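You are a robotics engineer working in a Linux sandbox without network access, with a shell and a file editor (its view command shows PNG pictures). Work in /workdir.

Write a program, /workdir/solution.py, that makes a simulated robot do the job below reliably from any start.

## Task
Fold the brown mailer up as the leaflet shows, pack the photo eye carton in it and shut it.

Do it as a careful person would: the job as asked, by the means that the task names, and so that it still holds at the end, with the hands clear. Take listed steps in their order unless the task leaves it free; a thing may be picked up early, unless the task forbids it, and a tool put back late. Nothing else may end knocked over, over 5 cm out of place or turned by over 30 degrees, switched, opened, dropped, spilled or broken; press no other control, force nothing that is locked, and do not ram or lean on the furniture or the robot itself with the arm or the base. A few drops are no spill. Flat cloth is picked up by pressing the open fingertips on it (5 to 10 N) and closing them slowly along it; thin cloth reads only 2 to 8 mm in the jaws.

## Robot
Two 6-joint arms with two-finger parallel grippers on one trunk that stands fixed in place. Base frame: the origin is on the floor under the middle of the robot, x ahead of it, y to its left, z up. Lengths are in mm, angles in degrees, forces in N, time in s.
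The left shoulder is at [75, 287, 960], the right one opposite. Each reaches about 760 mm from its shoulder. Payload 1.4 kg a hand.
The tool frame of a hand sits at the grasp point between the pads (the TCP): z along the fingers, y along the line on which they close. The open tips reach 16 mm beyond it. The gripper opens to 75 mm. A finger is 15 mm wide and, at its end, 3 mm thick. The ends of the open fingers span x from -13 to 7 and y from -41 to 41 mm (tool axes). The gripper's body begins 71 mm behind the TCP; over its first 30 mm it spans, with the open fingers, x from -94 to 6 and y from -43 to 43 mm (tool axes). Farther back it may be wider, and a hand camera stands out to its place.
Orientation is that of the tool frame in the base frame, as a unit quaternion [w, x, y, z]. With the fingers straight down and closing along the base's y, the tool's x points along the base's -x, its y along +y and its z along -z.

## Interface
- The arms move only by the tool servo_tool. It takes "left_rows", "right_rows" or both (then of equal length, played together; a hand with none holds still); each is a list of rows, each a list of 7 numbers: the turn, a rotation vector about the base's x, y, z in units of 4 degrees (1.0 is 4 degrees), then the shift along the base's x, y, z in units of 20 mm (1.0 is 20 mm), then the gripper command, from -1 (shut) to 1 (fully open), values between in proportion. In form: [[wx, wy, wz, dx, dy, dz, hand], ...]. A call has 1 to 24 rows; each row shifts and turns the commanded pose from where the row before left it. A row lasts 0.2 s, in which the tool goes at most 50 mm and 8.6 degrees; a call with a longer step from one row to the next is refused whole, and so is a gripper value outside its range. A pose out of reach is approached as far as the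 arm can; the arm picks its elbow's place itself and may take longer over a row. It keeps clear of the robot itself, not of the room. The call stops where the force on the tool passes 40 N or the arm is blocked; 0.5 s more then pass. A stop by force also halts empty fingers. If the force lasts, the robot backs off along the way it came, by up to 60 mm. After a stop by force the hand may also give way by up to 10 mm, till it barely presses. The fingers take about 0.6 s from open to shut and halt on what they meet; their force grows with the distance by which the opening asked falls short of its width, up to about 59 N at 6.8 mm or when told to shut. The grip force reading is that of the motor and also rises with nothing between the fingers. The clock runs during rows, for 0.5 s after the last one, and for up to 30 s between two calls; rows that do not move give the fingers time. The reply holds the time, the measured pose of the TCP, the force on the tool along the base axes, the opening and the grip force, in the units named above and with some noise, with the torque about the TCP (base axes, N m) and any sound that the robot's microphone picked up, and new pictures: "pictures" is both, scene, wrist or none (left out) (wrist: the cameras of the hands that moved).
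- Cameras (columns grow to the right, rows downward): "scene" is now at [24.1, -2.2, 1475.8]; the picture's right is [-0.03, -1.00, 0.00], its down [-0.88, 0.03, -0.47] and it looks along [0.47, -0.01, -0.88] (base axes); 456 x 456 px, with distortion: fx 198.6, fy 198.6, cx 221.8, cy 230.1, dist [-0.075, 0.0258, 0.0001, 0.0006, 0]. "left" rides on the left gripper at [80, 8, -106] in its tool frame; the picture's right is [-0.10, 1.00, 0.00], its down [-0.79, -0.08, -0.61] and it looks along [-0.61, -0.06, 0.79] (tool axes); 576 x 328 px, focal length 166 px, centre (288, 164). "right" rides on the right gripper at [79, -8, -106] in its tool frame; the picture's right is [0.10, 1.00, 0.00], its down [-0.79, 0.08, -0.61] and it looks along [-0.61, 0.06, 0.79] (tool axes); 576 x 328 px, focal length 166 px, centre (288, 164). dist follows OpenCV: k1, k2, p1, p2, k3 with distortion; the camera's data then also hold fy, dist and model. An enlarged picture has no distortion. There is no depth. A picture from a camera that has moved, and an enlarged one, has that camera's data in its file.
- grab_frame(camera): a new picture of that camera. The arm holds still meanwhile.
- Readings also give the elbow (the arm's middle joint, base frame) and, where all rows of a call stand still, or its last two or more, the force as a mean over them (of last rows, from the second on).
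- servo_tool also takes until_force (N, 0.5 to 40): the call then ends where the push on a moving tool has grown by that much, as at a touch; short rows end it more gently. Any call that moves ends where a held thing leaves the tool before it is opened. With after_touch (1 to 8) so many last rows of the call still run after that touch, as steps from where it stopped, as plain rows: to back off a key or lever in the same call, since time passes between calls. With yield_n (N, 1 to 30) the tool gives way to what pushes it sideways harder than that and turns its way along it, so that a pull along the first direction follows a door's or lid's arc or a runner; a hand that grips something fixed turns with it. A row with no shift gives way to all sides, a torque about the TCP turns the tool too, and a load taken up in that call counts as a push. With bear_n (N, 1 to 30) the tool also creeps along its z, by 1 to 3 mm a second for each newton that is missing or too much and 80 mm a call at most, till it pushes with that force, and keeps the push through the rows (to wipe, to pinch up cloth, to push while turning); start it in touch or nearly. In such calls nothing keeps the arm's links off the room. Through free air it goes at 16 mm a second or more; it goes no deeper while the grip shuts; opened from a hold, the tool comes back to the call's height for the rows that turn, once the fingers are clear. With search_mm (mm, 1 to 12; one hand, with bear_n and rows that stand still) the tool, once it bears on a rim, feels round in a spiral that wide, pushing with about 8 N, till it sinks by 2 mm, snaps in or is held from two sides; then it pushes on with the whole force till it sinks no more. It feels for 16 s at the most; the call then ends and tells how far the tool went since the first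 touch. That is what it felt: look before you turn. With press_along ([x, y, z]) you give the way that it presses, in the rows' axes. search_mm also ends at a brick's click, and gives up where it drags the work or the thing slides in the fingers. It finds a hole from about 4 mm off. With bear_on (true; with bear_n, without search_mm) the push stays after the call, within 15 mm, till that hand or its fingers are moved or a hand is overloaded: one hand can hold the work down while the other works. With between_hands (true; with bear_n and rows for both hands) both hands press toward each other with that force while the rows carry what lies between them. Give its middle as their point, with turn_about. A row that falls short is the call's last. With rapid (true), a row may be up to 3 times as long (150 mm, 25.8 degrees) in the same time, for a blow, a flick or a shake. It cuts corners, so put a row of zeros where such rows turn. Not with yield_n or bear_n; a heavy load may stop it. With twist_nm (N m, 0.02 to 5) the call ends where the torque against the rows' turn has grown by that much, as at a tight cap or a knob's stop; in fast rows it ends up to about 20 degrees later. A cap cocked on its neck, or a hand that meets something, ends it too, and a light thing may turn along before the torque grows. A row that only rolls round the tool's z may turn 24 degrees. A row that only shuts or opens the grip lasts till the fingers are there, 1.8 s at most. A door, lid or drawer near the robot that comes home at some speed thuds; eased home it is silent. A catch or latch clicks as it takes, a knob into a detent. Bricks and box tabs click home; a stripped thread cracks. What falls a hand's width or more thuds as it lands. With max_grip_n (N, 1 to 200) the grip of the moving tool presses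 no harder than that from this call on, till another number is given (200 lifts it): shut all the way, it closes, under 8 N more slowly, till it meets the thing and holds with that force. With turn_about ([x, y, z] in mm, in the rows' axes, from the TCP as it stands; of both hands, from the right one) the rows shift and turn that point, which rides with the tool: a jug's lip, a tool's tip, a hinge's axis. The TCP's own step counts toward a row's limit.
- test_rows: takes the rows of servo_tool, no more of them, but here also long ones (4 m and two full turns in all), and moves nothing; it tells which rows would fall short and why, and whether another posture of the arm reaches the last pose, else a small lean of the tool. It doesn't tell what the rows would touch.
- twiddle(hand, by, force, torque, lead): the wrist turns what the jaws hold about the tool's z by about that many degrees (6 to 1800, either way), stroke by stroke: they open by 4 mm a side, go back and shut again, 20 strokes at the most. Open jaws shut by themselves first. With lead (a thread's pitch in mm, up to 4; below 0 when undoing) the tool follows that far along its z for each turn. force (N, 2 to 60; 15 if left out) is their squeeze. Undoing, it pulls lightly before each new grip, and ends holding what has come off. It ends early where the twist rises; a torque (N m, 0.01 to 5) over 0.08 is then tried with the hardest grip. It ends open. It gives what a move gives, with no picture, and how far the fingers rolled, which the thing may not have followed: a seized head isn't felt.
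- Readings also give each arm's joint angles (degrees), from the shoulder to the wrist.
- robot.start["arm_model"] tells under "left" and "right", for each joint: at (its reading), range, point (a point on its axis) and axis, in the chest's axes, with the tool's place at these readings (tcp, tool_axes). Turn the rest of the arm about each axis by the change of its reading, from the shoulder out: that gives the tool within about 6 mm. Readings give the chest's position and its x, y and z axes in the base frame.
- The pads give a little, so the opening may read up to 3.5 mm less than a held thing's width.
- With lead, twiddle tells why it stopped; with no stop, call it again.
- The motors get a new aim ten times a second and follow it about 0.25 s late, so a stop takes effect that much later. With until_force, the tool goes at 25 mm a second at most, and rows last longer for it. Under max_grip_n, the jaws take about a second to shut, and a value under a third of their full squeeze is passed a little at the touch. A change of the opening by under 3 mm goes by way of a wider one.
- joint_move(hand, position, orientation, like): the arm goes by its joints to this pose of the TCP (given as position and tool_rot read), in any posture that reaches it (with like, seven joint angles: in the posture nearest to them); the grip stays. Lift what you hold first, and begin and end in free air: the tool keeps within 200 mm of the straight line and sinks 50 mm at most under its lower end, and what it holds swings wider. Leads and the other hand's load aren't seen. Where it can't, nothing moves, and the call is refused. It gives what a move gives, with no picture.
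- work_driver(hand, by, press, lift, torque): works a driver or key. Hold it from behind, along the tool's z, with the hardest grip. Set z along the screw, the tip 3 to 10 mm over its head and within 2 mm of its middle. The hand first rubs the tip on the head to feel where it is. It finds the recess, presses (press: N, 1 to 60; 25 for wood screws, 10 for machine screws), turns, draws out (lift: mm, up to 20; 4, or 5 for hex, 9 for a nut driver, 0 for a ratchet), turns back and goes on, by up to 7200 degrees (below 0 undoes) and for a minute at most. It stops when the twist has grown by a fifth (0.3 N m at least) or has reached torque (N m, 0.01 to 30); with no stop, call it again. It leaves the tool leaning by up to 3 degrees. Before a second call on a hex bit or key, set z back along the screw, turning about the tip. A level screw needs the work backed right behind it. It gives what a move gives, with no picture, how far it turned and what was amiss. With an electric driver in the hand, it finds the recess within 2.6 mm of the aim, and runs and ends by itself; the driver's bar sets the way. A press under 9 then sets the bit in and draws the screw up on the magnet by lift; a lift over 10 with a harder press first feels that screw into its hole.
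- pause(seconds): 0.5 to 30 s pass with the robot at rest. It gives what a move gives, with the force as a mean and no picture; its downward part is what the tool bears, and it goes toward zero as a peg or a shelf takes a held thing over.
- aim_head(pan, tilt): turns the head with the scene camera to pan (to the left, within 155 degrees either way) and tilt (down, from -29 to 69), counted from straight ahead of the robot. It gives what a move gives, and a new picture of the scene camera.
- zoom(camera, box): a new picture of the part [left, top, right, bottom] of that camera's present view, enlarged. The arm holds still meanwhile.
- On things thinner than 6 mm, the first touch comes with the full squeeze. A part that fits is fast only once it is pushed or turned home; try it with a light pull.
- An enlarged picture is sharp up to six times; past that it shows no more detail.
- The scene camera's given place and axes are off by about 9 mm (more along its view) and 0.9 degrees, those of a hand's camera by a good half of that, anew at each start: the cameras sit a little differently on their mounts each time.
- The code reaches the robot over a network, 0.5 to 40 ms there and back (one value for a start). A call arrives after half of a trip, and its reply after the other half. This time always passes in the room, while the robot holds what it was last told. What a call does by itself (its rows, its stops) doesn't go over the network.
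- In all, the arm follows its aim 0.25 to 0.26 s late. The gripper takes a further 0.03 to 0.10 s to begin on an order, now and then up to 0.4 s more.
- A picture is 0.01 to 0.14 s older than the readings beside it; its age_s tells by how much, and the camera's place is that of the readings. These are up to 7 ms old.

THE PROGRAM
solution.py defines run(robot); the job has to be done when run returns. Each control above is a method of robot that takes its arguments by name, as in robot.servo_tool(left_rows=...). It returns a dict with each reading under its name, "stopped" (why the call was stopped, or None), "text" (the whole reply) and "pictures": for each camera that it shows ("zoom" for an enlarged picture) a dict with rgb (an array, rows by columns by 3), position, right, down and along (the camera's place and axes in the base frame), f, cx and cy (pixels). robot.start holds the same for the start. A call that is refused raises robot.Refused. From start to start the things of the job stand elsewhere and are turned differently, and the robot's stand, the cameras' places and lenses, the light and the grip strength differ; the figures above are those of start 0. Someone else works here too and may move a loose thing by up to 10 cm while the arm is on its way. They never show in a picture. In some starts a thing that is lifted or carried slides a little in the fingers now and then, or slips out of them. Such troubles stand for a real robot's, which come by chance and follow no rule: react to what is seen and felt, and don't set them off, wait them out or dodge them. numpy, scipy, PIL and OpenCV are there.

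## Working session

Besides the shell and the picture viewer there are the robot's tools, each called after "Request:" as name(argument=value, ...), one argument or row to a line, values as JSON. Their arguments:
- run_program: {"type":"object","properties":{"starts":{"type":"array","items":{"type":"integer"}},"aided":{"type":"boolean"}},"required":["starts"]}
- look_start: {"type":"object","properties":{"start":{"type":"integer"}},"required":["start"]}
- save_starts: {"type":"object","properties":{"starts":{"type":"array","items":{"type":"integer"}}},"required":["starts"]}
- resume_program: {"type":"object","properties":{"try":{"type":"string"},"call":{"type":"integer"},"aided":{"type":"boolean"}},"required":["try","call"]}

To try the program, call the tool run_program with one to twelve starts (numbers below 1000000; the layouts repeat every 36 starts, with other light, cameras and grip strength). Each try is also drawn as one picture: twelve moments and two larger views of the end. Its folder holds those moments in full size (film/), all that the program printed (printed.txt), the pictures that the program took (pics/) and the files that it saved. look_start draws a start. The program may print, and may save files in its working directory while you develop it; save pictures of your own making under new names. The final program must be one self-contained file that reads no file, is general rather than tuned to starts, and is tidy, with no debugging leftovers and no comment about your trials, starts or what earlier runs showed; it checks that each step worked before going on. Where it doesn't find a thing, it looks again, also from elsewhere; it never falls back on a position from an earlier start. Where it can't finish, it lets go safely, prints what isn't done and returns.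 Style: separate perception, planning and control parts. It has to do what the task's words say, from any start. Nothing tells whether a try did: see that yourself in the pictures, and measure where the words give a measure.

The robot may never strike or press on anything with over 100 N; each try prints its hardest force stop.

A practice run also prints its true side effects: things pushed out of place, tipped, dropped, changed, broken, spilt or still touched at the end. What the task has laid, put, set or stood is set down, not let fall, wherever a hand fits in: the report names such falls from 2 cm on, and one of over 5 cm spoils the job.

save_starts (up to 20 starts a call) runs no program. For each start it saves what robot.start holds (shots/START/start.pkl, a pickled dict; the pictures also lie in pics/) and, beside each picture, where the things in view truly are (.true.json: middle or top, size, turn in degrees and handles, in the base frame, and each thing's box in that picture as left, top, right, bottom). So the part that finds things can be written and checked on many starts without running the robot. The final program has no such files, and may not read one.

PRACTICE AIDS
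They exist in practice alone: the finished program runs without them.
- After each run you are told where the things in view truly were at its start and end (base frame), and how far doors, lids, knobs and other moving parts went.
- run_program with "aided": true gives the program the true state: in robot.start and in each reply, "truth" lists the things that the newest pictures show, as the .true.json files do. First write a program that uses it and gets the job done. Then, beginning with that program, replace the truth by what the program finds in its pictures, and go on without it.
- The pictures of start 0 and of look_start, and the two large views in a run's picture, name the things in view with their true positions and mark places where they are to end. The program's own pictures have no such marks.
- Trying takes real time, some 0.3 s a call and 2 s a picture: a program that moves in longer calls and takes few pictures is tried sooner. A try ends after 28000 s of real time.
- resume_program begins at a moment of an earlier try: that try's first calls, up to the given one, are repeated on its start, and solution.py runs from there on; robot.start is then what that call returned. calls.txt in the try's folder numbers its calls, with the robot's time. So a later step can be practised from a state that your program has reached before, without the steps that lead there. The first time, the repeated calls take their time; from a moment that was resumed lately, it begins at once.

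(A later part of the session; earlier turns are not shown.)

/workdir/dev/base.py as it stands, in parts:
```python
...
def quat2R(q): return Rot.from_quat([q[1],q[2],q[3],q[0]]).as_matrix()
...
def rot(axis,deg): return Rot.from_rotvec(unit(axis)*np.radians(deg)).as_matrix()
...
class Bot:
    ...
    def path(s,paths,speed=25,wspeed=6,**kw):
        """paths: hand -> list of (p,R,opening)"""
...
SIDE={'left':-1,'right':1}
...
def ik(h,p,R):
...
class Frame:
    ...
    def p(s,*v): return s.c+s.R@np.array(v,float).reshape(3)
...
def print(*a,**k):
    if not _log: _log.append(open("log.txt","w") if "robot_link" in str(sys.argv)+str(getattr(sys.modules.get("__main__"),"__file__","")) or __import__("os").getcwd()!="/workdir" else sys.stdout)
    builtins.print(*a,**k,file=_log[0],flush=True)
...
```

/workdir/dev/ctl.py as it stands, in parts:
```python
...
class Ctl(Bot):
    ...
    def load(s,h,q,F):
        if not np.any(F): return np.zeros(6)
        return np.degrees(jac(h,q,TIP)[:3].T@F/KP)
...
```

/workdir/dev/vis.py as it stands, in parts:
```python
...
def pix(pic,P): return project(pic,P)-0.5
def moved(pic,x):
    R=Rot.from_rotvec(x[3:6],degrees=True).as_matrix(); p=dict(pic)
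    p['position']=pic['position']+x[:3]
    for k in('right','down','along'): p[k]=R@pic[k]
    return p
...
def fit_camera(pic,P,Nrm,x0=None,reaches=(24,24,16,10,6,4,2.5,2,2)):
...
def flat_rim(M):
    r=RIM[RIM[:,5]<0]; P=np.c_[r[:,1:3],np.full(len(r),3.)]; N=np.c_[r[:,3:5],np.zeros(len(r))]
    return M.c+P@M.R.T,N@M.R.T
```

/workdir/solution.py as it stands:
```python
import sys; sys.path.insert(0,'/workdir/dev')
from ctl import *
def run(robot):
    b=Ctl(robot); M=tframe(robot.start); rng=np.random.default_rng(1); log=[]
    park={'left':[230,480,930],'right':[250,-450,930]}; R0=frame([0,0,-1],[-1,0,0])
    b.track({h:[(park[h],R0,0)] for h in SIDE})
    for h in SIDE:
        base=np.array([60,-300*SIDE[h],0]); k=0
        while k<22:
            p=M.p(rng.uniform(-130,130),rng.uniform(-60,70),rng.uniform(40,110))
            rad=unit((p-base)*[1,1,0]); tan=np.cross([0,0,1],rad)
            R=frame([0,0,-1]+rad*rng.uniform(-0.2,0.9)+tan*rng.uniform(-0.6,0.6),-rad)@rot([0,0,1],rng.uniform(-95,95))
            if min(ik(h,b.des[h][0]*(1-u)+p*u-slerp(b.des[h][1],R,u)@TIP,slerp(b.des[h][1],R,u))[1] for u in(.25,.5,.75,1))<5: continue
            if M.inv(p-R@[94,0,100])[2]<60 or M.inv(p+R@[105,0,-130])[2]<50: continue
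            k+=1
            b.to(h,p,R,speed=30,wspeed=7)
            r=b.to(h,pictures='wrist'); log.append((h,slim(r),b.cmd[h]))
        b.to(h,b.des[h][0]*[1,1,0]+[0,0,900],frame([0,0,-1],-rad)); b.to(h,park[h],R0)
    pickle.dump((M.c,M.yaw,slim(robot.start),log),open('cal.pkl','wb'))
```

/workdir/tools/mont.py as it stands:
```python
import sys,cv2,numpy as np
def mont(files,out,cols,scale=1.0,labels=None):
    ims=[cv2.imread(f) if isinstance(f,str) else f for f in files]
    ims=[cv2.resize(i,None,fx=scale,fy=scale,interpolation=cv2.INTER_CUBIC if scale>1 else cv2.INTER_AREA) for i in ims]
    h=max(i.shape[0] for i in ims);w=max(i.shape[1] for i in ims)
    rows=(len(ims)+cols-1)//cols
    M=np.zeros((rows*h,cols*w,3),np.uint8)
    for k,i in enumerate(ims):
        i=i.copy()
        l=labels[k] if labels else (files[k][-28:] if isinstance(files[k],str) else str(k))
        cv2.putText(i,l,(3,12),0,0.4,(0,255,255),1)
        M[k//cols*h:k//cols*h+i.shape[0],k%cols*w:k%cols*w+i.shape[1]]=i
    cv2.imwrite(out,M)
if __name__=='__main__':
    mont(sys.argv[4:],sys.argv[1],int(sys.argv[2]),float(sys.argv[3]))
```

```bash
cd /workdir && cat > /tmp/t2.py <<'E'
import sys; sys.path.insert(0,'/workdir/dev'); sys.path.insert(0,'/workdir/tools')
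from vis import *
from base import *
from mont import mont
import time
out={}
for run in ('017_start16','017_start5'):
    c,yaw,st,log=pickle.load(open(f'runs/{run}/cal.pkl','rb'))
    M=Frame(c,yaw); P,N=flat_rim(M); ims=[]; res=[]
    for i,(h,r,cmd) in enumerate(log):
        pic=r['pictures'][h]; t=time.time()
        x,n,med,C=fit_camera(pic,P,N)
        res.append((h,x,n,med,C))
        print(run[-2:],i,h[0],x,n,f'{med:.2f}',np.sqrt(np.diag(C)).round(1) if C is not None else '',f'{time.time()-t:.2f}')
        im=cv2.cvtColor(pic['rgb'],cv2.COLOR_RGB2BGR).copy()
        for p,col in((pic,(255,0,0)),(moved(pic,x),(0,255,0))):
            ok=(P-p['position'])@p['along']>20
            for u in pix(p,P[ok]): cv2.circle(im,(int(u[0]),int(u[1])),1,col,-1)
        ims.append(im)
    out[run]=res
    mont(ims[::4],f'v/{run}.png',3,0.8)
pickle.dump(out,open('/tmp/calfit.pkl','wb'))
E
python3 /tmp/t2.py
```

```text
16 0 l [ 9.8  4.4  0.4  2.6  3.2 -0.5] 209 0.09 [0.3 0.5 0.3 0.1 0.1 0.1] 0.04
16 1 l [12.3  2.2  1.6  2.5  3.1 -1.4] 239 0.12 [0.3 0.3 0.3 0.1 0.1 0.1] 0.04
16 2 l [ 7.6 -4.5  3.3  5.4  0.8 -0.9] 234 0.16 [0.6 0.9 0.4 0.2 0.1 0.1] 0.04
16 3 l [ 4.3 -7.3  4.9  5.1  2.  -1.4] 213 0.21 [0.5 0.5 0.7 0.1 0.1 0.1] 0.04
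16 4 l [ 6.  -5.1  2.9  5.5  0.6 -0.2] 232 0.18 [0.5 0.8 0.4 0.2 0.1 0. ] 0.04
16 5 l [14.8 -7.   4.9  4.8  1.2 -1.6] 259 0.17 [0.6 0.5 0.4 0.1 0.1 0. ] 0.04
16 6 l [ 9.8 -2.7  5.3  5.1  1.8 -0.8] 228 0.14 [0.9 0.7 0.4 0.2 0.2 0.1] 0.04
16 7 l [ 8.3 -2.1  3.2  3.7  3.3 -0.4] 257 0.18 [0.4 0.3 0.4 0.1 0.1 0.1] 0.04
16 8 l [15.1  8.1  5.7  4.8  0.7 -0.4] 259 0.09 [0.4 0.6 0.8 0.1 0.1 0.1] 0.04
16 9 l [14.  13.9 -0.2  4.5  1.  -0.8] 278 0.13 [0.3 0.4 0.4 0.1 0.1 0.1] 0.04
16 10 l [11.8  4.3 -0.2  2.6  3.3 -0.4] 300 0.14 [0.2 0.3 0.3 0.1 0.1 0.1] 0.04
16 11 l [ 8.3  9.4  1.6  3.1  2.1 -1.2] 219 0.12 [0.5 0.5 0.4 0.1 0.2 0.1] 0.04
16 12 l [11.9  4.7  0.1  3.5  1.7 -1.5] 202 0.12 [0.8 0.7 0.5 0.1 0.2 0.1] 0.04
16 13 l [14.1  1.6  2.   3.4  2.  -1.9] 154 0.12 [1.3 0.9 0.5 0.2 0.3 0.1] 0.04
16 14 l [13.   8.4  3.6  3.7  2.4 -0.6] 302 0.14 [0.2 0.3 0.3 0.1 0.1 0.1] 0.04
16 15 l [ 8.3  7.9 -3.1  3.1  2.2 -1.1] 256 0.10 [0.5 0.5 0.4 0.1 0.1 0.1] 0.04
16 16 l [14.1  5.3  4.4  4.2  1.9 -0.9] 183 0.10 [1.1 0.8 1.1 0.1 0.3 0.2] 0.04
16 17 l [11.2  5.7  1.2  3.1  2.8 -1. ] 258 0.11 [0.6 0.7 0.3 0.1 0.1 0.1] 0.04
16 18 l [15.   1.2  5.5  4.3  2.1 -1.6] 247 0.20 [0.3 0.4 0.3 0.1 0.1 0.1] 0.04
16 19 l [  5.2 -11.1   2.4   5.5   2.   -0.1] 138 0.15 [1.2 1.4 0.9 0.4 0.3 0.1] 0.04
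16 20 l [ 7.8  5.  -8.3  2.8  2.3 -0.9] 198 0.18 [0.5 0.4 0.2 0.1 0.1 0. ] 0.04
16 21 l [ 7.7  9.1 -7.3  2.7  2.5 -0.4] 243 0.14 [0.3 0.4 0.3 0.1 0.1 0.1] 0.04
16 22 r [  7.3 -10.   -3.5  -2.7   2.6   2.3] 187 0.13 [0.4 0.6 0.8 0.1 0.2 0.2] 0.04
16 23 r [  9.8  -9.6 -10.   -3.    0.9   2.2] 263 0.14 [0.2 0.3 0.4 0.1 0.1 0.1] 0.04
16 24 r [  7.2 -10.2  -5.   -1.4   2.3   2. ] 199 0.13 [0.7 0.9 0.5 0.1 0.2 0.1] 0.04
16 25 r [ 5.9 -6.4 -3.5 -1.2  1.5  1.8] 251 0.14 [0.3 0.2 0.4 0.1 0.1 0.1] 0.04
16 26 r [13.5 -5.5 -5.5 -3.8  2.4  2. ] 218 0.15 [0.4 0.3 0.4 0.1 0.1 0.1] 0.04
16 27 r [ 6.3 -5.2  0.7 -0.5  1.6  2.1] 235 0.13 [0.6 0.4 0.9 0.1 0.2 0.1] 0.04
16 28 r [ 8.6 -6.4 -3.8 -2.7  2.2  2.3] 230 0.14 [0.4 0.3 0.2 0.1 0.1 0.1] 0.04
16 29 r [ 7.4 -5.3 -2.4 -1.5  1.8  2.2] 235 0.20 [0.4 0.6 0.5 0.2 0.1 0.1] 0.04
16 30 r [10.3 -9.8 -6.1 -2.9  1.1  2.4] 192 0.10 [0.4 0.7 0.4 0.1 0.1 0.1] 0.04
16 31 r [ 11.3 -13.   -9.2  -3.4   1.3   2.4] 136 0.09 [1.2 4.4 1.5 0.2 0.2 0.5] 0.04
16 32 r [ 12.1 -11.   -6.1  -3.5   1.4   2.1] 159 0.10 [0.8 1.4 1.6 0.1 0.2 0.2] 0.04
16 33 r [  7.8  -9.9 -11.2  -3.1   1.3   2.2] 274 0.10 [0.3 0.5 0.5 0.1 0.1 0.1] 0.04
16 34 r [ 3.7 -3.1 -6.  -1.6  1.   2. ] 243 0.09 [0.8 0.5 0.7 0.1 0.1 0.1] 0.04
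16 35 r [12.1 -6.1 -5.3 -4.   0.8  2.4] 240 0.13 [0.5 0.4 0.6 0.1 0.1 0.1] 0.04
16 36 r [ 7.1 -4.4 -7.6 -2.6  0.8  2.2] 202 0.10 [1.6 0.7 1.8 0.3 0.2 0.2] 0.04
16 37 r [13.2 -5.  -7.9 -3.7  2.2  1.8] 242 0.14 [0.5 0.5 0.3 0.1 0.1 0.1] 0.04
16 38 r [ 10.2  -3.3 -10.   -3.6   0.6   2.2] 202 0.11 [0.6 0.9 1.2 0.3 0.1 0.1] 0.04
16 39 r [ 5.9 -5.  -3.5 -2.4  1.1  2.4] 253 0.14 [0.7 0.3 0.5 0.1 0.1 0.1] 0.04
16 40 r [ 9.7 -4.4 -8.9 -3.4  0.3  2.2] 187 0.11 [1.  0.6 1.5 0.3 0.1 0.2] 0.04
16 41 r [12.2 -5.  -6.1 -3.9  1.6  2.1] 191 0.14 [0.7 0.5 0.5 0.1 0.1 0.1] 0.04
16 42 r [ 10.1 -10.2  -5.5  -3.1   1.5   2.2] 291 0.14 [0.4 0.6 0.5 0.1 0.1 0.1] 0.04
16 43 r [ 6.5 -7.6 -5.8 -2.8  1.2  2.6] 247 0.12 [0.9 1.  0.7 0.1 0.1 0.2] 0.04
t5 0 l [ 1.1 -2.6  3.6  0.  -2.6  0.9] 234 0.12 [0.2 0.4 0.3 0.1 0.1 0.1] 0.04
t5 1 l [ 0.6 -2.6 -3.1  1.1 -2.6  0.4] 255 0.16 [0.3 0.4 0.4 0.1 0.1 0.1] 0.04
t5 2 l [-9.9 -6.6  2.2 -0.9 -3.2  0.5] 258 0.13 [0.7 0.5 0.4 0.1 0.1 0.1] 0.04
t5 3 l [-11.8 -10.    5.9   0.2  -3.4   0.2] 167 0.13 [1.  0.7 0.9 0.2 0.2 0.2] 0.04
t5 4 l [-11.4  -5.9   2.   -2.2  -2.5   0.7] 218 0.16 [0.7 0.7 0.5 0.2 0.2 0.1] 0.04
t5 5 l [-7.3 -7.  -4.3 -0.5 -3.7  0.2] 288 0.16 [0.4 0.4 0.3 0.1 0.1 0.1] 0.04
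t5 6 l [-6.7 -9.9  1.  -1.1 -2.6  0.5] 190 0.12 [1.8 0.9 1.4 0.2 0.4 0.2] 0.04
t5 7 l [-2.3 -6.7  6.   0.4 -2.9  0.7] 296 0.09 [0.4 0.3 0.3 0.1 0.1 0.1] 0.04
t5 8 l [-1.  -8.4  0.5 -1.9 -2.5  0.7] 293 0.10 [0.2 0.6 0.7 0.1 0.1 0.1] 0.04
t5 9 l [ 0.9 -5.5  2.6 -1.6 -2.5  0.4] 306 0.13 [0.2 0.5 0.4 0.1 0.1 0.1] 0.04
t5 10 l [ 1.3 -2.3  2.7  0.7 -2.4  0.6] 272 0.10 [0.3 0.6 0.6 0.1 0.1 0.1] 0.04
t5 11 l [-0.7 -3.2 -2.3 -0.9 -2.9  0.3] 212 0.10 [0.7 0.5 0.4 0.1 0.1 0.1] 0.04
t5 12 l [-2.  -4.8 -7.1 -0.4 -2.9  0.5] 261 0.12 [0.5 0.6 0.4 0.1 0.1 0.1] 0.04
t5 13 l [-3.5 -5.4 -9.3 -0.  -3.1  0.2] 185 0.12 [0.4 0.7 0.3 0.1 0.1 0.1] 0.04
t5 14 l [ 2.2 -5.4  1.6 -0.6 -3.2  0.5] 286 0.11 [0.3 0.4 0.3 0.1 0.1 0.1] 0.04
t5 15 l [-0.1 -2.2 -2.4 -0.4 -2.7  0.7] 238 0.15 [0.5 0.6 0.4 0.1 0.1 0.1] 0.04
t5 16 l [-2.9 -9.9 -2.4 -1.2 -2.5  0.5] 229 0.12 [0.3 0.7 0.6 0.1 0.1 0.1] 0.04
t5 17 l [ 0.9 -2.6 -3.3  0.1 -2.9  0.7] 260 0.14 [0.5 0.7 0.3 0.1 0.1 0.1] 0.04
t5 18 l [-0.5 -6.8 -2.3  0.5 -3.1  0.3] 284 0.12 [0.2 0.4 0.4 0.1 0.1 0.1] 0.04
t5 19 l [-10.9  -6.    1.1  -1.7  -2.2   0.7] 154 0.16 [1.9 1.2 0.8 0.3 0.4 0.1] 0.04
t5 20 l [-2.4 -0.8 -3.3  0.3 -2.5  0.3] 193 0.18 [0.5 0.4 0.3 0.1 0.2 0.1] 0.04
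t5 21 l [-0.2 -0.   3.5 -0.4 -2.7  0.4] 195 0.09 [0.4 0.5 0.5 0.1 0.1 0.1] 0.04
t5 22 r [ -2.9 -10.5   0.7   0.1   0.6   2.2] 228 0.16 [0.4 0.4 0.5 0.1 0.1 0.1] 0.04
t5 23 r [-5.6 -9.1 -2.1  0.  -0.4  2.1] 266 0.15 [0.2 0.3 0.4 0.1 0.1 0.1] 0.04
t5 24 r [ 5.7 -6.5  1.3 -0.8  1.5  1.5] 270 0.14 [0.2 0.3 0.4 0.1 0.1 0.1] 0.04
t5 25 r [ -0.4 -10.9   0.4   1.3  -0.3   1.6] 244 0.13 [0.5 0.4 0.8 0.1 0.1 0.1] 0.04
t5 26 r [-4.2 -7.5 -2.  -0.1  0.8  2. ] 309 0.14 [0.2 0.5 0.6 0.1 0.1 0.1] 0.04
t5 27 r [ 7.8 -1.7 -2.  -1.5  1.1  1.5] 163 0.10 [0.5 0.9 0.7 0.3 0.1 0.1] 0.04
t5 28 r [ 5.2 -6.2  1.8 -0.  -0.2  1.6] 314 0.13 [0.3 0.2 0.4 0.1 0.1 0.1] 0.04
t5 29 r [ 5.8 -2.  -1.3 -1.   1.3  1.9] 191 0.09 [0.9 0.8 1.3 0.4 0.1 0.2] 0.04
t5 30 r [ 7.3 -0.9  0.3 -0.8  0.5  1.6] 179 0.12 [1.1 1.5 1.7 0.4 0.2 0.2] 0.04
t5 31 r [ 5.6  0.5  0.8 -1.5  0.6  1.7] 167 0.12 [0.7 0.9 0.4 0.2 0.2 0.1] 0.04
t5 32 r [ 4.3 -9.6  1.3  0.1 -0.1  2.1] 303 0.15 [0.4 0.2 0.3 0.1 0.1 0.1] 0.04
t5 33 r [ 5.5 -0.   0.4 -1.2  0.5  2.1] 163 0.09 [0.7 1.  0.8 0.3 0.2 0.1] 0.04
t5 34 r [ 7.3 -4.1  0.3 -0.8  1.5  1.3] 279 0.13 [0.3 0.4 0.2 0.1 0.1 0. ] 0.04
t5 35 r [  0.1 -10.3  -1.2   0.3  -0.2   2.2] 313 0.15 [0.3 0.3 0.3 0.1 0.1 0.1] 0.04
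t5 36 r [-0.9 -8.8  0.1 -0.1  0.9  2.2] 326 0.18 [0.4 0.4 0.4 0.1 0.1 0.1] 0.04
t5 37 r [ 5.  -8.1 -1.3  0.3  0.9  1.6] 264 0.13 [0.4 0.5 0.4 0.1 0.1 0.1] 0.04
t5 38 r [ 5.5 -6.6 -2.5 -0.6  0.5  2.3] 210 0.12 [1.  0.5 0.6 0.2 0.1 0.2] 0.04
t5 39 r [ 7.9 -0.3 -2.2 -1.   0.9  1.6] 162 0.11 [0.8 1.1 0.6 0.3 0.2 0.2] 0.04
t5 40 r [ -2.1 -10.1  -0.1   1.2  -0.7   1.8] 269 0.11 [0.5 0.4 0.6 0.1 0.1 0.1] 0.04
t5 41 r [ 0.7 -9.  -1.1  0.3  0.8  2.1] 241 0.15 [0.3 0.5 0.4 0.1 0.1 0.1] 0.04
t5 42 r [-2.9 -6.9 -1.8  0.1  0.9  1.4] 290 0.11 [0.2 0.4 0.4 0.1 0.1 0.1] 0.04
t5 43 r [ -5.1 -10.4   1.3   0.7  -1.1   1.2] 217 0.13 [0.5 0.5 0.3 0.1 0.1 0.1] 0.04
```

```bash
cd /workdir && cat > /tmp/t3.py <<'E'
import sys; sys.path.insert(0,'/workdir/dev'); sys.path.insert(0,'/workdir/tools')
from vis import *
from base import *
from scipy.optimize import least_squares
np.set_printoptions(precision=2)
out=pickle.load(open('/tmp/calfit.pkl','rb'))
def chain(h,q):
    s=SIDE[h]; R=rot([0,0,1],s*q[0]); o=[np.array([60,-300*s,960.])]; ax=[np.array([0,0,s*1.])]; p=o[0]+R@[20,0,0]; Rs=[R]
    for a,v in((q[1],[0,0,264]),(q[2],[-60,0,245]),(q[3],[0,0,74])):
        o.append(p); ax.append(R[:,1]); R=R@rot([0,1,0],a); p=p+R@v; Rs.append(R)
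    o.append(p); ax.append(R[:,0]*s); R=R@rot([1,0,0],s*(q[4]-90)); Rs.append(R); o.append(p); ax.append(R[:,2]*s); R=R@rot([0,0,1],s*q[5]); Rs.append(R)
    return p+R@[44,0,166.3],R,o,ax,Rs
def grav(h,q):
    p,R,o,ax,Rs=chain(h,q)
    coms=[o[0],o[1]+Rs[1]@[0,0,132],o[2]+Rs[2]@[-54,0,122],o[3]+Rs[3]@[0,0,55],o[4]+Rs[4]@[0,0,35],o[5]+Rs[5]@[0,0,90]]
    m=[.15,1.47,.98,.47,.4,.8]
    return np.array([sum(m[k]*np.cross(coms[k]-o[j],[0,0,-9.81e-3])@ax[j] for k in range(j,6)) for j in range(6)])
D={}
for run in out:
    c,yaw,st,log=pickle.load(open(f'runs/{run}/cal.pkl','rb'))
    for (h,r,cmd),(hh,x,n,med,C) in zip(log,out[run]):
        pic=r['pictures'][h]; p=np.array(r[h+'_position']); R=quat2R(r[h+'_tool_rot']); q=ik(h,p,R)[0]
        Rc=np.column_stack([pic['right'],pic['down'],pic['along']])
        D.setdefault((run,h),[]).append(dict(q=q,qr=np.delete(r[h+'_joint angles'],2),p=p,R=R,cp=R.T@(pic['position']-p),cR=R.T@Rc,x=x,C=C,g=grav(h,q),qc=ik(h,*cmd[:2])[0],F=r[h+'_ft_force']))
pickle.dump(D,open('/tmp/D.pkl','wb'))
def pred(h,d,off,cam,basex=np.zeros(6)):
    p0,R0,*_=chain(h,d['q']); p,R,*_=chain(h,d['q']+off)
    Rb=Rot.from_rotvec(basex[3:],degrees=True).as_matrix(); o=np.array([60,-300*SIDE[h],920.]); p=o+Rb@(p-o)+basex[:3]; R=Rb@R
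    return np.r_[p+R@(d['cp']+cam[:3])-(p0+R0@d['cp']),Rot.from_matrix(R@Rot.from_rotvec(cam[3:],degrees=True).as_matrix()@R0.T).as_rotvec(degrees=True)]
if __name__=='__main__':
  for key,L in D.items():
    h=key[1]; print(key,'cp',L[0]['cp'],np.std([d['cp'] for d in L],0),'q-qr',np.mean([d['q']-d['qr'] for d in L],0),np.std([d['q']-d['qr'] for d in L],0))
    for name,use in(('off',[]),('off+grav',[0]),('off+sign g',[1]),('off+grav+sg',[0,1]),('off+dir',[2]),('off+base',[3]),('off+scale',[4]),('all',[0,1,2])):
        def res(v,raw=False):
            e=np.zeros((5,6)); e[use]=v[12:].reshape(-1,6); r=[]
            for d in L:
                off=v[:6]+e[0]*d['g']+e[1]*np.tanh(d['g']/0.05)+e[2]*np.clip(d['qc']-d['q'],-1,1)+e[4]*(d['q']-[0,30,90,0,90,0])/100
                z=pred(h,d,off,v[6:12],e[3])-d['x']
                r.append(z if raw else np.linalg.solve(np.linalg.cholesky(d['C']+np.diag([.3,.3,.3,.05,.05,.05])**2),z))
            if raw: return np.array(r)
            return np.r_[np.ravel(r),v[:6]/3,v[6:9]/5,v[9:12]/1,v[12:]/3]
        s=least_squares(res,np.zeros(12+6*len(use)))
        print(f'  {name:12s} chi {np.sqrt(2*s.cost/6/len(L)):.2f} rms',res(s.x,True).std(0),'off',s.x[:6],'cam',s.x[6:12],s.x[12:])
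E
python3 /tmp/t3.py
```

```text
('017_start16', 'left') cp [  78.81    8.14 -106.02] [0.35 0.36 0.23] q-qr [ 0.01 -0.02  0.02 -0.01  0.02  0.01] [0.04 0.05 0.09 0.09 0.05 0.05]
  off          chi 6.18 rms [2.42 3.6  2.13 0.35 0.33 0.3 ] off [ 0.03  0.75 -1.98  4.18  2.81 -1.24] cam [-7.94  4.34  5.76  1.1   0.92  0.22] []
  off+grav     chi 4.80 rms [2.12 3.43 1.83 0.53 0.4  0.25] off [ 0.    2.02 -3.11  4.24  2.75 -1.51] cam [-6.74  3.72  6.3   1.04  0.71 -0.05] [-0.   -0.1   0.1   0.78 -0.14  0.  ]
  off+sign g   chi 5.66 rms [2.56 3.5  2.18 0.46 0.26 0.28] off [-0.01  0.29 -1.09  4.1   2.77 -1.41] cam [-7.47  3.89  7.38  1.11  0.92  0.07] [ 0.    0.29 -1.09  0.61  0.06  0.  ]
  off+grav+sg  chi 4.73 rms [2.15 3.41 1.87 0.55 0.39 0.25] off [-0.02  1.01 -1.44  4.17  2.73 -1.54] cam [-6.57  3.57  6.36  1.03  0.73 -0.07] [ 0.   -0.1   0.04  0.59 -0.52 -0.    0.    1.01 -1.44  0.25  0.1   0.  ]
  off+dir      chi 5.47 rms [2.56 3.42 2.05 0.42 0.37 0.25] off [ 0.1   0.71 -2.32  4.4   2.91 -1.17] cam [-6.92  4.6   6.93  1.2   0.77  0.23] [-0.25 -0.32 -0.32 -0.66 -0.13 -0.16]
  off+base     chi 1.84 rms [0.74 0.94 0.7  0.19 0.18 0.13] off [ 0.52  0.32  0.38  3.29  2.24 -0.49] cam [-7.29  3.25 -1.15  0.68  0.47 -0.19] [15.8  -0.45 -3.03  0.17 -0.5  -0.52]
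  off+scale    chi 4.49 rms [2.08 2.96 1.82 0.5  0.46 0.34] off [ 0.68  1.64 -2.98  4.88  2.65 -1.35] cam [-6.69  4.16  4.31  0.96  0.46  0.12] [-2.23 -1.56  0.11 -0.9  -0.55  0.21]
  all          chi 4.51 rms [2.24 3.3  1.8  0.55 0.44 0.22] off [ 0.05  1.01 -1.44  4.23  2.83 -1.42] cam [-6.01  3.84  6.25  1.07  0.64  0.01] [ 0.   -0.09  0.02  0.46 -0.55  0.    0.    1.01 -1.44  0.27  0.03  0.   -0.27 -0.19 -0.17 -0.23 -0.18 -0.14]
('017_start16', 'right') cp [  79.49   -7.87 -105.26] [0.35 0.29 0.25] q-qr [-0.01  0.02 -0.05  0.05 -0.02 -0.01] [0.03 0.04 0.07 0.08 0.06 0.06]
  off          chi 3.61 rms [1.36 2.12 1.66 0.33 0.24 0.18] off [-1.36  0.78 -0.69  2.74 -1.13 -2.65] cam [-2.66  2.58  5.47 -0.48  0.15 -0.7 ] []
  off+grav     chi 3.44 rms [1.29 2.07 1.59 0.35 0.23 0.18] off [-1.36  1.   -0.97  2.63 -1.15 -2.68] cam [-2.51  2.56  6.57 -0.46  0.09 -0.69] [-0.   -0.03  0.06  0.26  0.39  0.  ]
  off+sign g   chi 3.60 rms [1.37 2.11 1.65 0.32 0.26 0.19] off [-1.36  0.36 -0.32  1.33 -1.11 -2.68] cam [-2.67  2.66  5.83 -0.49  0.14 -0.67] [-0.    0.36 -0.32  1.43  0.05  0.  ]
  off+grav+sg  chi 3.43 rms [1.28 2.08 1.6  0.35 0.23 0.18] off [-1.36  0.51 -0.5   1.28 -1.17 -2.68] cam [-2.49  2.52  6.52 -0.45  0.11 -0.69] [-0.   -0.03  0.06  0.26  0.92 -0.    0.    0.51 -0.5   1.34 -0.15  0.  ]
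  off+dir      chi 3.35 rms [1.12 1.94 1.64 0.31 0.22 0.2 ] off [-1.32  0.66 -0.53  2.68 -1.19 -2.58] cam [-2.94  2.4   6.1  -0.4   0.1  -0.8 ] [-0.2  -0.03  0.03  0.15 -0.13 -0.07]
  off+base     chi 1.66 rms [0.94 0.86 0.53 0.13 0.14 0.14] off [-0.18  0.78  0.01  2.46 -1.55 -1.8 ] cam [-1.56  2.42  2.8  -0.33  0.08 -0.37] [ 9.96 -1.07 -0.66 -0.28 -0.81 -0.18]
  off+scale    chi 3.23 rms [1.29 1.66 1.65 0.32 0.22 0.19] off [-0.73  1.02 -1.05  2.92 -1.15 -2.54] cam [-2.3   2.15  4.92 -0.48  0.   -0.82] [-1.16  0.1   0.56  0.06 -0.62 -0.11]
  all          chi 3.20 rms [1.06 1.92 1.55 0.32 0.22 0.19] off [-1.33  0.59 -0.7   1.25 -1.19 -2.63] cam [-2.85  2.51  6.58 -0.43  0.06 -0.75] [-0.   -0.05  0.15  0.2   0.69 -0.   -0.    0.59 -0.7   1.31 -0.12 -0.   -0.19 -0.05  0.05  0.09 -0.09 -0.06]
('017_start5', 'left') cp [  79.81    6.96 -106.31] [0.46 0.27 0.17] q-qr [-0.    0.01 -0.01  0.02 -0.01 -0.02] [0.03 0.05 0.09 0.07 0.06 0.05]
  off          chi 4.34 rms [2.7  2.16 1.66 0.34 0.3  0.2 ] off [ 0.88 -0.87  2.2  -3.78  0.81  0.5 ] cam [-4.64 -2.2  -3.46 -0.44 -0.22 -0.73] []
  off+grav     chi 3.04 rms [1.96 2.06 1.26 0.32 0.35 0.2 ] off [ 0.89 -3.07  2.15 -3.59  0.85  0.72] cam [-5.71 -1.45 -0.14 -0.32 -0.05 -0.46] [-0.    0.13  0.15 -0.05  1.4   0.  ]
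  off+sign g   chi 4.15 rms [2.61 2.05 1.77 0.31 0.27 0.21] off [ 0.89 -0.52  1.19 -3.73  0.82  0.73] cam [-4.99 -1.62 -3.09 -0.42 -0.17 -0.49] [-0.   -0.52  1.19 -0.18  0.18  0.  ]
  off+grav+sg  chi 3.03 rms [1.95 2.06 1.24 0.32 0.35 0.2 ] off [ 0.89 -1.55  1.09 -3.6   0.86  0.76] cam [-5.66 -1.39 -0.12 -0.31 -0.04 -0.42] [ 0.    0.13  0.14 -0.06  0.86 -0.   -0.   -1.55  1.09  0.02  0.14  0.  ]
  off+dir      chi 3.87 rms [2.54 2.06 1.52 0.35 0.32 0.12] off [ 0.91 -0.86  2.3  -3.88  0.9   0.64] cam [-4.86 -2.12 -3.84 -0.35 -0.19 -0.63] [-0.53 -0.02 -0.08  0.24 -0.22 -0.13]
  off+base     chi 1.97 rms [0.96 1.21 0.64 0.21 0.22 0.15] off [ 0.27 -0.07  0.09 -3.01  0.63  0.96] cam [-5.58 -0.95  0.06 -0.31  0.11  0.01] [-10.89   2.6    0.55   0.3   -0.05  -0.27]
  off+scale    chi 2.66 rms [1.57 1.53 1.23 0.23 0.31 0.23] off [ 0.7  -1.96  3.68 -3.88  0.9   0.79] cam [-6.   -1.63 -1.23 -0.3   0.06 -0.37] [ 0.73 -0.49 -1.91 -1.07 -1.19 -0.01]
  all          chi 2.72 rms [1.9  2.04 1.12 0.34 0.34 0.15] off [ 0.92 -1.53  1.1  -3.58  0.88  0.76] cam [-5.62 -1.44 -0.18 -0.28 -0.09 -0.45] [ 0.    0.13  0.12 -0.    1.62  0.   -0.   -1.53  1.1   0.04 -0.04  0.   -0.53 -0.05 -0.02  0.05 -0.05 -0.14]
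('017_start5', 'right') cp [  80.05   -8.17 -105.8 ] [0.27 0.57 0.17] q-qr [ 0.    0.01 -0.02  0.03 -0.01  0.01] [0.03 0.05 0.07 0.09 0.07 0.05]
  off          chi 2.67 rms [1.13 0.97 1.34 0.18 0.1  0.19] off [-0.65  0.44  0.34 -0.57 -1.41 -1.93] cam [ 2.36 -1.66 -5.53 -0.65  0.02 -0.11] []
  off+grav     chi 2.35 rms [1.   1.04 0.97 0.17 0.1  0.19] off [-0.61 -1.04 -0.04 -0.71 -1.33 -1.92] cam [ 2.39 -1.65 -3.78 -0.62  0.04 -0.08] [-0.    0.08  0.13  0.16  0.39  0.  ]
  off+sign g   chi 2.62 rms [1.07 0.93 1.38 0.17 0.09 0.18] off [-0.66  0.13  0.25 -0.27 -1.4  -1.89] cam [ 2.35 -1.67 -4.66 -0.65  0.02 -0.15] [ 0.    0.13  0.25 -0.27  0.12  0.  ]
  off+grav+sg  chi 2.23 rms [0.95 0.99 0.96 0.18 0.14 0.17] off [-0.62 -0.53 -0.01 -0.35 -1.32 -1.88] cam [ 2.42 -1.71 -3.62 -0.62  0.02 -0.12] [ 0.    0.08  0.13  0.17 -0.94  0.   -0.   -0.53 -0.01 -0.35  0.39  0.  ]
  off+dir      chi 2.12 rms [0.59 0.66 1.4  0.19 0.07 0.11] off [-0.66  0.41  0.38 -0.57 -1.45 -1.87] cam [ 2.18 -1.82 -5.44 -0.62 -0.01 -0.13] [-0.45 -0.03 -0.01  0.03 -0.11 -0.13]
  off+base     chi 1.85 rms [0.95 0.88 0.57 0.13 0.1  0.18] off [-0.3   0.12  0.29 -0.71 -1.88 -1.7 ] cam [ 2.62 -1.74 -3.56 -0.67  0.03  0.09] [-1.14 -1.25  3.   -0.87 -0.32 -0.3 ]
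  off+scale    chi 2.31 rms [0.95 0.85 0.98 0.19 0.09 0.2 ] off [-0.98 -0.42  0.9  -0.4  -1.36 -1.92] cam [ 2.59 -1.45 -2.37 -0.62  0.06 -0.07] [ 0.68  0.74 -0.43 -0.57 -0.34 -0.13]
  all          chi 1.63 rms [0.49 0.66 0.99 0.18 0.09 0.1 ] off [-0.62 -0.53 -0.08 -0.34 -1.39 -1.85] cam [ 2.25 -1.92 -4.27 -0.59 -0.   -0.12] [-0.    0.09  0.13  0.12 -0.42  0.   -0.   -0.53 -0.08 -0.34  0.08 -0.   -0.43 -0.06 -0.03 -0.05 -0.18 -0.14]
```

```bash
cd /workdir && cat > /tmp/t4.py <<'E'
exec(open('/tmp/t3.py').read().split("if __name__")[0])
for key,L in D.items():
    h=key[1]; print(key)
    for name,use in(('b+g',[3,0]),('b+dir',[3,2]),('b+g+dir',[3,0,2]),('b+g+dir+sg',[3,0,2,1]),('b+g+dir+scale',[3,0,2,4])):
        def res(v,raw=False):
            e=np.zeros((5,6)); e[use]=v[12:].reshape(-1,6); r=[]
            for d in L:
                off=v[:6]+e[0]*d['g']+e[1]*np.tanh(d['g']/0.05)+e[2]*np.clip((d['qc']-d['q'])/np.array([0.35,1.2,0.85,0.8,0.7,0.7]),-1,1)+e[4]*(d['q']-[0,30,90,0,90,0])/100
                z=pred(h,d,off,v[6:12],e[3])-d['x']
                r.append(z if raw else np.linalg.solve(np.linalg.cholesky(d['C']+np.diag([.2,.2,.2,.03,.03,.03])**2),z))
            if raw: return np.array(r)
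            return np.r_[np.ravel(r),v[:6]/3,v[6:9]/5,v[9:12]/1,v[12:15]/15,v[15:18]/1,v[18:]/1]
        s=least_squares(res,np.zeros(12+6*len(use)))
        print(f'  {name:12s} chi {np.sqrt(2*s.cost/6/len(L)):.2f} rms',res(s.x,True).std(0),'off',s.x[:6],'cam',s.x[6:12],'\n       ',*s.x[12:].reshape(-1,6))
E
python3 /tmp/t4.py
```

```text
('017_start16', 'left')
  b+g          chi 1.80 rms [0.75 0.82 0.64 0.12 0.12 0.13] off [ 0.94 -0.03 -0.09  3.22  2.22 -0.46] cam [-7.72  3.59  0.92  0.74  0.5  -0.17] 
        [16.25 -0.85 -2.11  0.02 -0.77 -0.11] [-0.    0.03  0.15  0.32  0.83  0.  ]
  b+dir        chi 1.89 rms [0.61 0.75 0.56 0.16 0.14 0.07] off [ 0.97  0.67  0.07  3.42  2.27 -0.36] cam [-6.76  3.56 -1.06  0.72  0.42 -0.06] 
        [15.32 -0.27 -3.1   0.07 -0.67 -0.11] [-0.18 -0.08 -0.05 -0.12 -0.11 -0.05]
  b+g+dir      chi 1.29 rms [0.55 0.67 0.46 0.1  0.09 0.07] off [ 0.96 -0.09 -0.04  3.39  2.24 -0.38] cam [-7.3   3.87  0.67  0.8   0.49 -0.07] 
        [15.97 -1.07 -2.85  0.02 -0.85 -0.11] [-0.    0.05  0.1   0.33  0.74 -0.  ] [-0.17 -0.07 -0.03 -0.06 -0.07 -0.05]
  b+g+dir+sg   chi 1.21 rms [0.56 0.66 0.46 0.1  0.08 0.06] off [ 0.97 -0.08  0.01  3.38  2.22 -0.39] cam [-7.2   3.8   0.81  0.8   0.51 -0.09] 
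        [15.83 -0.86 -2.86  0.04 -0.87 -0.11] [0.   0.05 0.07 0.33 0.23 0.  ] [-0.17 -0.08 -0.03 -0.05 -0.06 -0.04] [-0.   -0.01  0.    0.07  0.14  0.  ]
  b+g+dir+scale chi 1.25 rms [0.5  0.63 0.46 0.1  0.09 0.07] off [ 1.03  0.44 -0.15  3.52  2.25 -0.34] cam [-7.29  3.85  0.21  0.78  0.45 -0.02] 
        [15.97 -0.96 -3.04 -0.01 -0.85 -0.12] [ 0.   -0.01  0.13  0.17  0.06  0.  ] [-0.18 -0.08 -0.03 -0.06 -0.07 -0.05] [-0.26  0.32 -0.28 -0.42 -0.93  0.02]
('017_start16', 'right')
  b+g          chi 2.03 rms [0.82 0.8  0.52 0.13 0.1  0.15] off [-0.36 -0.14  0.5   2.64 -1.61 -1.82] cam [-1.58  2.4   4.06 -0.32  0.06 -0.37] 
        [10.   -0.7  -2.39 -0.17 -0.95 -0.04] [-0.    0.06 -0.08  0.29  0.54  0.  ]
  b+dir        chi 1.41 rms [0.62 0.6  0.39 0.09 0.11 0.1 ] off [-0.3   0.8   0.09  2.48 -1.59 -1.76] cam [-1.76  2.38  2.78 -0.31  0.09 -0.43] 
        [10.03 -0.79 -1.42 -0.19 -0.92 -0.03] [-0.14 -0.06 -0.03 -0.03 -0.14 -0.07]
  b+g+dir      chi 1.30 rms [0.55 0.49 0.42 0.08 0.09 0.09] off [-0.32  0.06  0.14  2.6  -1.61 -1.79] cam [-1.73  2.38  3.85 -0.31  0.05 -0.42] 
        [10.04 -0.49 -2.66 -0.15 -0.96 -0.04] [-0.    0.04  0.01  0.22  0.39  0.  ] [-0.14 -0.05 -0.01 -0.02 -0.11 -0.07]
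  b+g+dir+sg   chi 1.30 rms [0.55 0.49 0.42 0.08 0.09 0.09] off [-0.32  0.06  0.12  2.33 -1.61 -1.79] cam [-1.74  2.38  3.85 -0.31  0.05 -0.42] 
        [10.06 -0.49 -2.66 -0.15 -0.97 -0.04] [-0.    0.04  0.01  0.21  0.32  0.  ] [-0.14 -0.05 -0.01 -0.02 -0.11 -0.07] [-0.    0.01  0.01  0.26  0.02  0.  ]
  b+g+dir+scale chi 1.25 rms [0.53 0.47 0.43 0.08 0.08 0.09] off [-0.21 -0.31  0.3   2.91 -1.64 -1.78] cam [-1.83  2.38  3.67 -0.29  0.05 -0.4 ] 
        [ 9.91 -0.87 -2.9  -0.18 -0.96 -0.02] [-0.    0.08 -0.04  0.02 -0.25  0.  ] [-0.14 -0.06 -0.02 -0.02 -0.11 -0.06] [-0.21 -0.77 -0.32 -0.55 -0.82 -0.05]
('017_start5', 'left')
  b+g          chi 2.17 rms [0.82 1.06 0.46 0.12 0.16 0.15] off [ 0.43 -0.78  0.03 -2.9   0.68  0.76] cam [-5.95 -0.77  2.46 -0.2   0.15 -0.09] 
        [-10.32   1.49   0.44   0.09  -0.45  -0.05] [0.   0.05 0.09 0.29 1.11 0.  ]
  b+dir        chi 1.78 rms [0.82 0.82 0.49 0.19 0.19 0.1 ] off [ 0.46  0.24 -0.15 -2.83  0.62  1.16] cam [-5.64 -0.63 -0.22 -0.31  0.13  0.22] 
        [-11.22   2.69  -0.44   0.17  -0.31  -0.05] [-0.21 -0.04 -0.05 -0.07 -0.15 -0.07]
  b+g+dir      chi 1.29 rms [0.73 0.53 0.38 0.11 0.13 0.09] off [ 0.43 -0.84 -0.15 -2.78  0.73  0.88] cam [-5.88 -0.66  1.98 -0.2   0.14  0.03] 
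        [-10.41   1.65  -0.34   0.08  -0.36  -0.05] [-0.    0.05  0.1   0.27  0.83 -0.  ] [-0.21 -0.06 -0.04 -0.04 -0.11 -0.07]
  b+g+dir+sg   chi 1.25 rms [0.7  0.53 0.38 0.11 0.13 0.09] off [ 0.43 -0.78 -0.02 -2.76  0.72  0.9 ] cam [-5.83 -0.7   1.94 -0.21  0.14  0.04] 
        [-10.42   1.75  -0.49   0.08  -0.36  -0.05] [ 0.    0.06  0.06  0.23  0.76 -0.  ] [-0.2  -0.06 -0.03 -0.03 -0.11 -0.06] [ 0.   -0.09 -0.    0.07  0.02  0.  ]
  b+g+dir+scale chi 1.13 rms [0.68 0.46 0.4  0.11 0.13 0.08] off [ 0.57  0.05  0.19 -3.02  0.77  0.87] cam [-5.84 -0.93  1.01 -0.23  0.09 -0.02] 
        [-10.44   1.95   0.55   0.1   -0.18  -0.06] [-0.   -0.03  0.08  0.21  0.61  0.  ] [-0.21 -0.05 -0.02 -0.02 -0.1  -0.08] [-0.49  0.13 -0.69 -0.36 -0.26  0.06]
('017_start5', 'right')
  b+g          chi 2.37 rms [0.93 0.87 0.58 0.12 0.09 0.16] off [-0.57  0.57 -0.42 -0.9  -1.88 -1.8 ] cam [ 2.57 -1.58 -2.46 -0.66  0.04  0.17] 
        [-1.79 -1.36  3.97 -0.67 -0.5  -0.06] [-0.   -0.01  0.13  0.16  0.48  0.  ]
  b+dir        chi 1.00 rms [0.48 0.43 0.35 0.07 0.07 0.07] off [-0.58  1.12  0.2  -0.76 -1.99 -1.7 ] cam [ 2.26 -2.07 -4.51 -0.63  0.01  0.1 ] 
        [-1.16 -0.27  2.94 -0.26 -0.91 -0.06] [-0.18 -0.09 -0.05 -0.02 -0.18 -0.07]
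  b+g+dir      chi 0.85 rms [0.44 0.4  0.35 0.08 0.06 0.07] off [-0.6   0.3  -0.02 -0.61 -1.96 -1.76] cam [ 2.15 -1.97 -4.22 -0.61  0.02  0.12] 
        [-0.99  0.23  0.39 -0.18 -0.92 -0.07] [0.   0.03 0.06 0.14 0.38 0.  ] [-0.19 -0.09 -0.05 -0.03 -0.13 -0.07]
  b+g+dir+sg   chi 0.84 rms [0.44 0.38 0.35 0.08 0.06 0.06] off [-0.6   0.32 -0.03 -0.55 -1.96 -1.76] cam [ 2.14 -1.97 -4.2  -0.61  0.01  0.11] 
        [-1.    0.27  0.39 -0.14 -0.94 -0.07] [-0.    0.03  0.07  0.15  0.23 -0.  ] [-0.19 -0.09 -0.05 -0.03 -0.11 -0.07] [ 0.    0.04 -0.   -0.06  0.07  0.  ]
  b+g+dir+scale chi 0.84 rms [0.44 0.39 0.35 0.07 0.06 0.07] off [-0.56 -0.02  0.07 -0.75 -1.96 -1.76] cam [ 2.15 -2.01 -4.1  -0.61  0.01  0.1 ] 
        [-1.43 -0.15  1.31 -0.16 -0.92 -0.06] [-0.    0.08  0.02  0.21  0.55  0.  ] [-0.19 -0.09 -0.05 -0.03 -0.13 -0.05] [-0.1  -0.48  0.17  0.22  0.15 -0.03]
```

```bash
cd /workdir && cat runs/015_start8/solution.py; echo ------; cat runs/016_start8/solution.py; tail -30 runs/016_start8/log.txt | cut -c1-200
```

```text
import sys; sys.path.insert(0,'/workdir/dev')
from ctl import *
def run(robot):
    b=Ctl(robot); M=tframe(robot.start)
    RL=M.ori([0.6,0,-1],[0,-1,0])
    b.track({'left':[(M.p(-60,0,60),RL,0)]})
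    b.track({'left':[(M.p(-60,0,8),RL,0)]},speed=8)
    b.to('left',F=[0,0,-22]);b.st('left',M)
    def fin(): return M.inv(b.tip('right')-b.R('right')@[0,b.r['right_opening']/2,0])
    def rep(t):
        r=b.r;print(t,'finger',fin(),M.R.T@r['right_ft_force'],{k:v for k,v in angs(r).items() if k in('Ro','Rt','Ri')})
    def go(x,z,tilt,Fx,Fz=0,o=75,**kw):
        RR=M.ori([-sd(tilt),0,-cd(tilt)],[0,-1,0])
        b.to('right',M.p(x,-10,z)+RR@[0,o/2,0],RR,o,M.d(-Fx,0,Fz),**kw)
    for t0 in (20,8,20,30):
        go(210,30,t0,0);go(210,1,t0,0,speed=8);go(200,0,t0,0,speed=3);go(200,0,t0,9,0,pictures='wrist');rep('push')
        ok=True
        for z in (4,8,12,16,20,24,28):
            go(200,z,t0,9,speed=4,pictures='wrist');rep((z))
            if fin()[0]<182: ok=False;break
        if ok: break
        go(200,30,t0,0)
    b.save()
    for x,z,t,F in ((196,32,30,7),(195,36,35,6),(190,42,45,5),(180,45,45,4),(165,45,45,2),(150,40,45,1),(135,35,45,1)):
        go(x,z,t,F,speed=3,wspeed=2,pictures='wrist');rep((x,z))
        if x in(190,150): b.zoom(M.p(150,0,30),250)
    b.save()
    go(205,40,40,0,pictures='wrist');rep('released')
    for t in (2,10):
        b.note(robot.pause(seconds=t)); print(sa(b.note(robot.grab_frame(camera='right'))))
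    b.save()
    b.zoom(M.p(150,0,30),250)
------
import sys; sys.path.insert(0,'/workdir/dev')
from ctl import *
def run(robot):
    b=resume(robot,'015',37); M=Frame([393,-56],-69)
    def fin(): return M.inv(b.tip('right'))
    def rep(t):
        r=b.r;print(t,'finger',fin(),M.R.T@r['right_ft_force'],{k:v for k,v in angs(r).items() if k in('Ro','Rt','Ri')},*extra(r))
    def go(x,z,tilt,Fx=0,Fz=0,o=0,**kw):
        RR=M.ori([-sd(tilt),0,-cd(tilt)],[0,-1,0])
        b.to('right',M.p(x,-10,z),RR,o,M.d(-Fx,0,Fz),**kw)
    go(212,50,35,o=75);go(212,50,35);go(212,10,35);go(170,10,50);go(150,14,60,pictures='wrist');rep('in')
    for x,z in ((125,30),(105,40),(90,42),(80,42),(70,38),(60,32),(50,22)):
        go(x,z,60,speed=6,pictures='wrist');rep((x,z))
        if x in(90,60): b.zoom(M.p(100,0,30),250)
        go(x+22,z+8,60,speed=6,pictures='wrist');rep('  back')
    b.save()
    go(120,70,60,speed=6,pictures='wrist');rep('  back')
    for t in (2,10,30):
        b.note(robot.pause(seconds=t)); print(angs(b.note(robot.grab_frame(camera='right'))))
    b.save()
    b.zoom(M.p(100,0,30),250)
IK! right [ -3.8  85.1  39.   91.9  38.2 -42.7] -3.872027612053074
in finger [180.6  -3.5   9.1] [ 4.9 -6.9  9.5] {'Ro': 4.3, 'Rt': 16.3, 'Ri': 3.9}
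IK! right [ -3.2  83.2  42.   90.1  37.8 -42. ] -2.146269967294643
IK! right [ -2.7  81.6  44.7  88.6  37.5 -41.2] -0.5723614440360478
(125, 30) finger [131.5 -14.6  20.6] [ 6.5  5.8 -3.8] {'Ro': 25.8, 'Rt': 23.1, 'Ri': 6.5}
IK! right [ -2.2  78.6  47.5  88.2  37.3 -40.6] -0.23149267734208934
IK! right [ -2.8  79.5  45.3  90.2  37.6 -41.5] -2.208908232169719
IK! right [ -3.4  80.4  42.9  92.3  38.  -42.3] -4.260933941206261
  back finger [155.    3.4  22.9] [-4.4 -6.7  2.6] {'Ro': 21.8, 'Rt': 20.5, 'Ri': 4.7}
IK! right [ -2.9  79.2  45.3  90.5  37.6 -41.5] -2.4737340763400084
IK! right [ -2.3  78.1  47.6  88.8  37.3 -40.7] -0.7652783578920008
(105, 40) finger [114.  -12.2  30.1] [ 6.   4.8 -3.2] {'Ro': 49.2, 'Rt': 12.6, 'Ri': 0.9}
  back finger [130.1  -8.4  38.8] [-4.1 -5.9  0.2] {'Ro': 43.4, 'Rt': 12.3, 'Ri': 0.8}
(90, 42) finger [103.6 -14.5  31.1] [ 8.2  5.5 -3.2] {'Ro': 67.1, 'Rt': 12.2, 'Ri': 0.8}
  back finger [117.3  -9.8  41.7] [-3.6 -6.6  1.5] {'Ro': 59.3, 'Rt': 12.2, 'Ri': 0.8}
(80, 42) finger [ 91.1 -14.2  32.7] [ 6.5  6.2 -2.6] {'Ro': 95.1, 'Rt': 12.2, 'Ri': 0.7}
  back finger [106.5 -10.5  44.7] [-2.9 -6.5  1.9] {'Ro': 75.6, 'Rt': 12.2, 'Ri': 0.7}
(70, 38) finger [ 75.2 -14.1  35.8] [ 5.2  4.8 -2. ] {'Ro': 124.3, 'Rt': 12.2, 'Ri': 0.7}
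  back finger [94.2 -8.9 43.8] [-3.1 -5.8  2.4] {'Ro': 93.7, 'Rt': 12.2, 'Ri': 0.7}
(60, 32) finger [ 69.5 -13.5  30.1] [ 8.7  3.7 -1.2] {'Ro': 138.9, 'Rt': 12.2, 'Ri': 0.7}
  back finger [ 83.1 -10.3  39.8] [-3.4 -3.8  2.4] {'Ro': 112.3, 'Rt': 12.2, 'Ri': 0.7}
(50, 22) finger [ 66.4 -10.   30.6] [12.6  2.9  3.9] {'Ro': 140.8, 'Rt': 12.2, 'Ri': 0.7}
  back finger [71.8 -9.4 32.5] [-3.  -5.7  3.4] {'Ro': 135.9, 'Rt': 12.2, 'Ri': 0.7}
saved 59
  back finger [119.4  -7.5  69.4] [-4.6 -7.3  2.4] {'Ro': 76.8, 'Rt': 12.2, 'Ri': 0.7}
{'Lo': 0.5, 'Lt': -0.0, 'Li': -0.0, 'Ro': 76.8, 'Rt': 12.2, 'Ri': 0.7, 'F': 0.0, 'B': 0.0, 'Lw': 0.5, 'LF': 0.6, 'RF': -0.0, 'LB': 0.6, 'RB': 0.3}
{'Lo': 0.5, 'Lt': -0.0, 'Li': -0.0, 'Ro': 76.8, 'Rt': 12.2, 'Ri': 0.7, 'F': 0.0, 'B': 0.0, 'Lw': 0.5, 'LF': 0.6, 'RF': -0.0, 'LB': 0.6, 'RB': 0.3}
{'Lo': 0.4, 'Lt': -0.0, 'Li': -0.0, 'Ro': 76.8, 'Rt': 12.1, 'Ri': 0.7, 'F': 0.0, 'B': 0.0, 'Lw': 0.5, 'LF': 0.6, 'RF': -0.0, 'LB': 0.6, 'RB': 0.3}
saved 66
```

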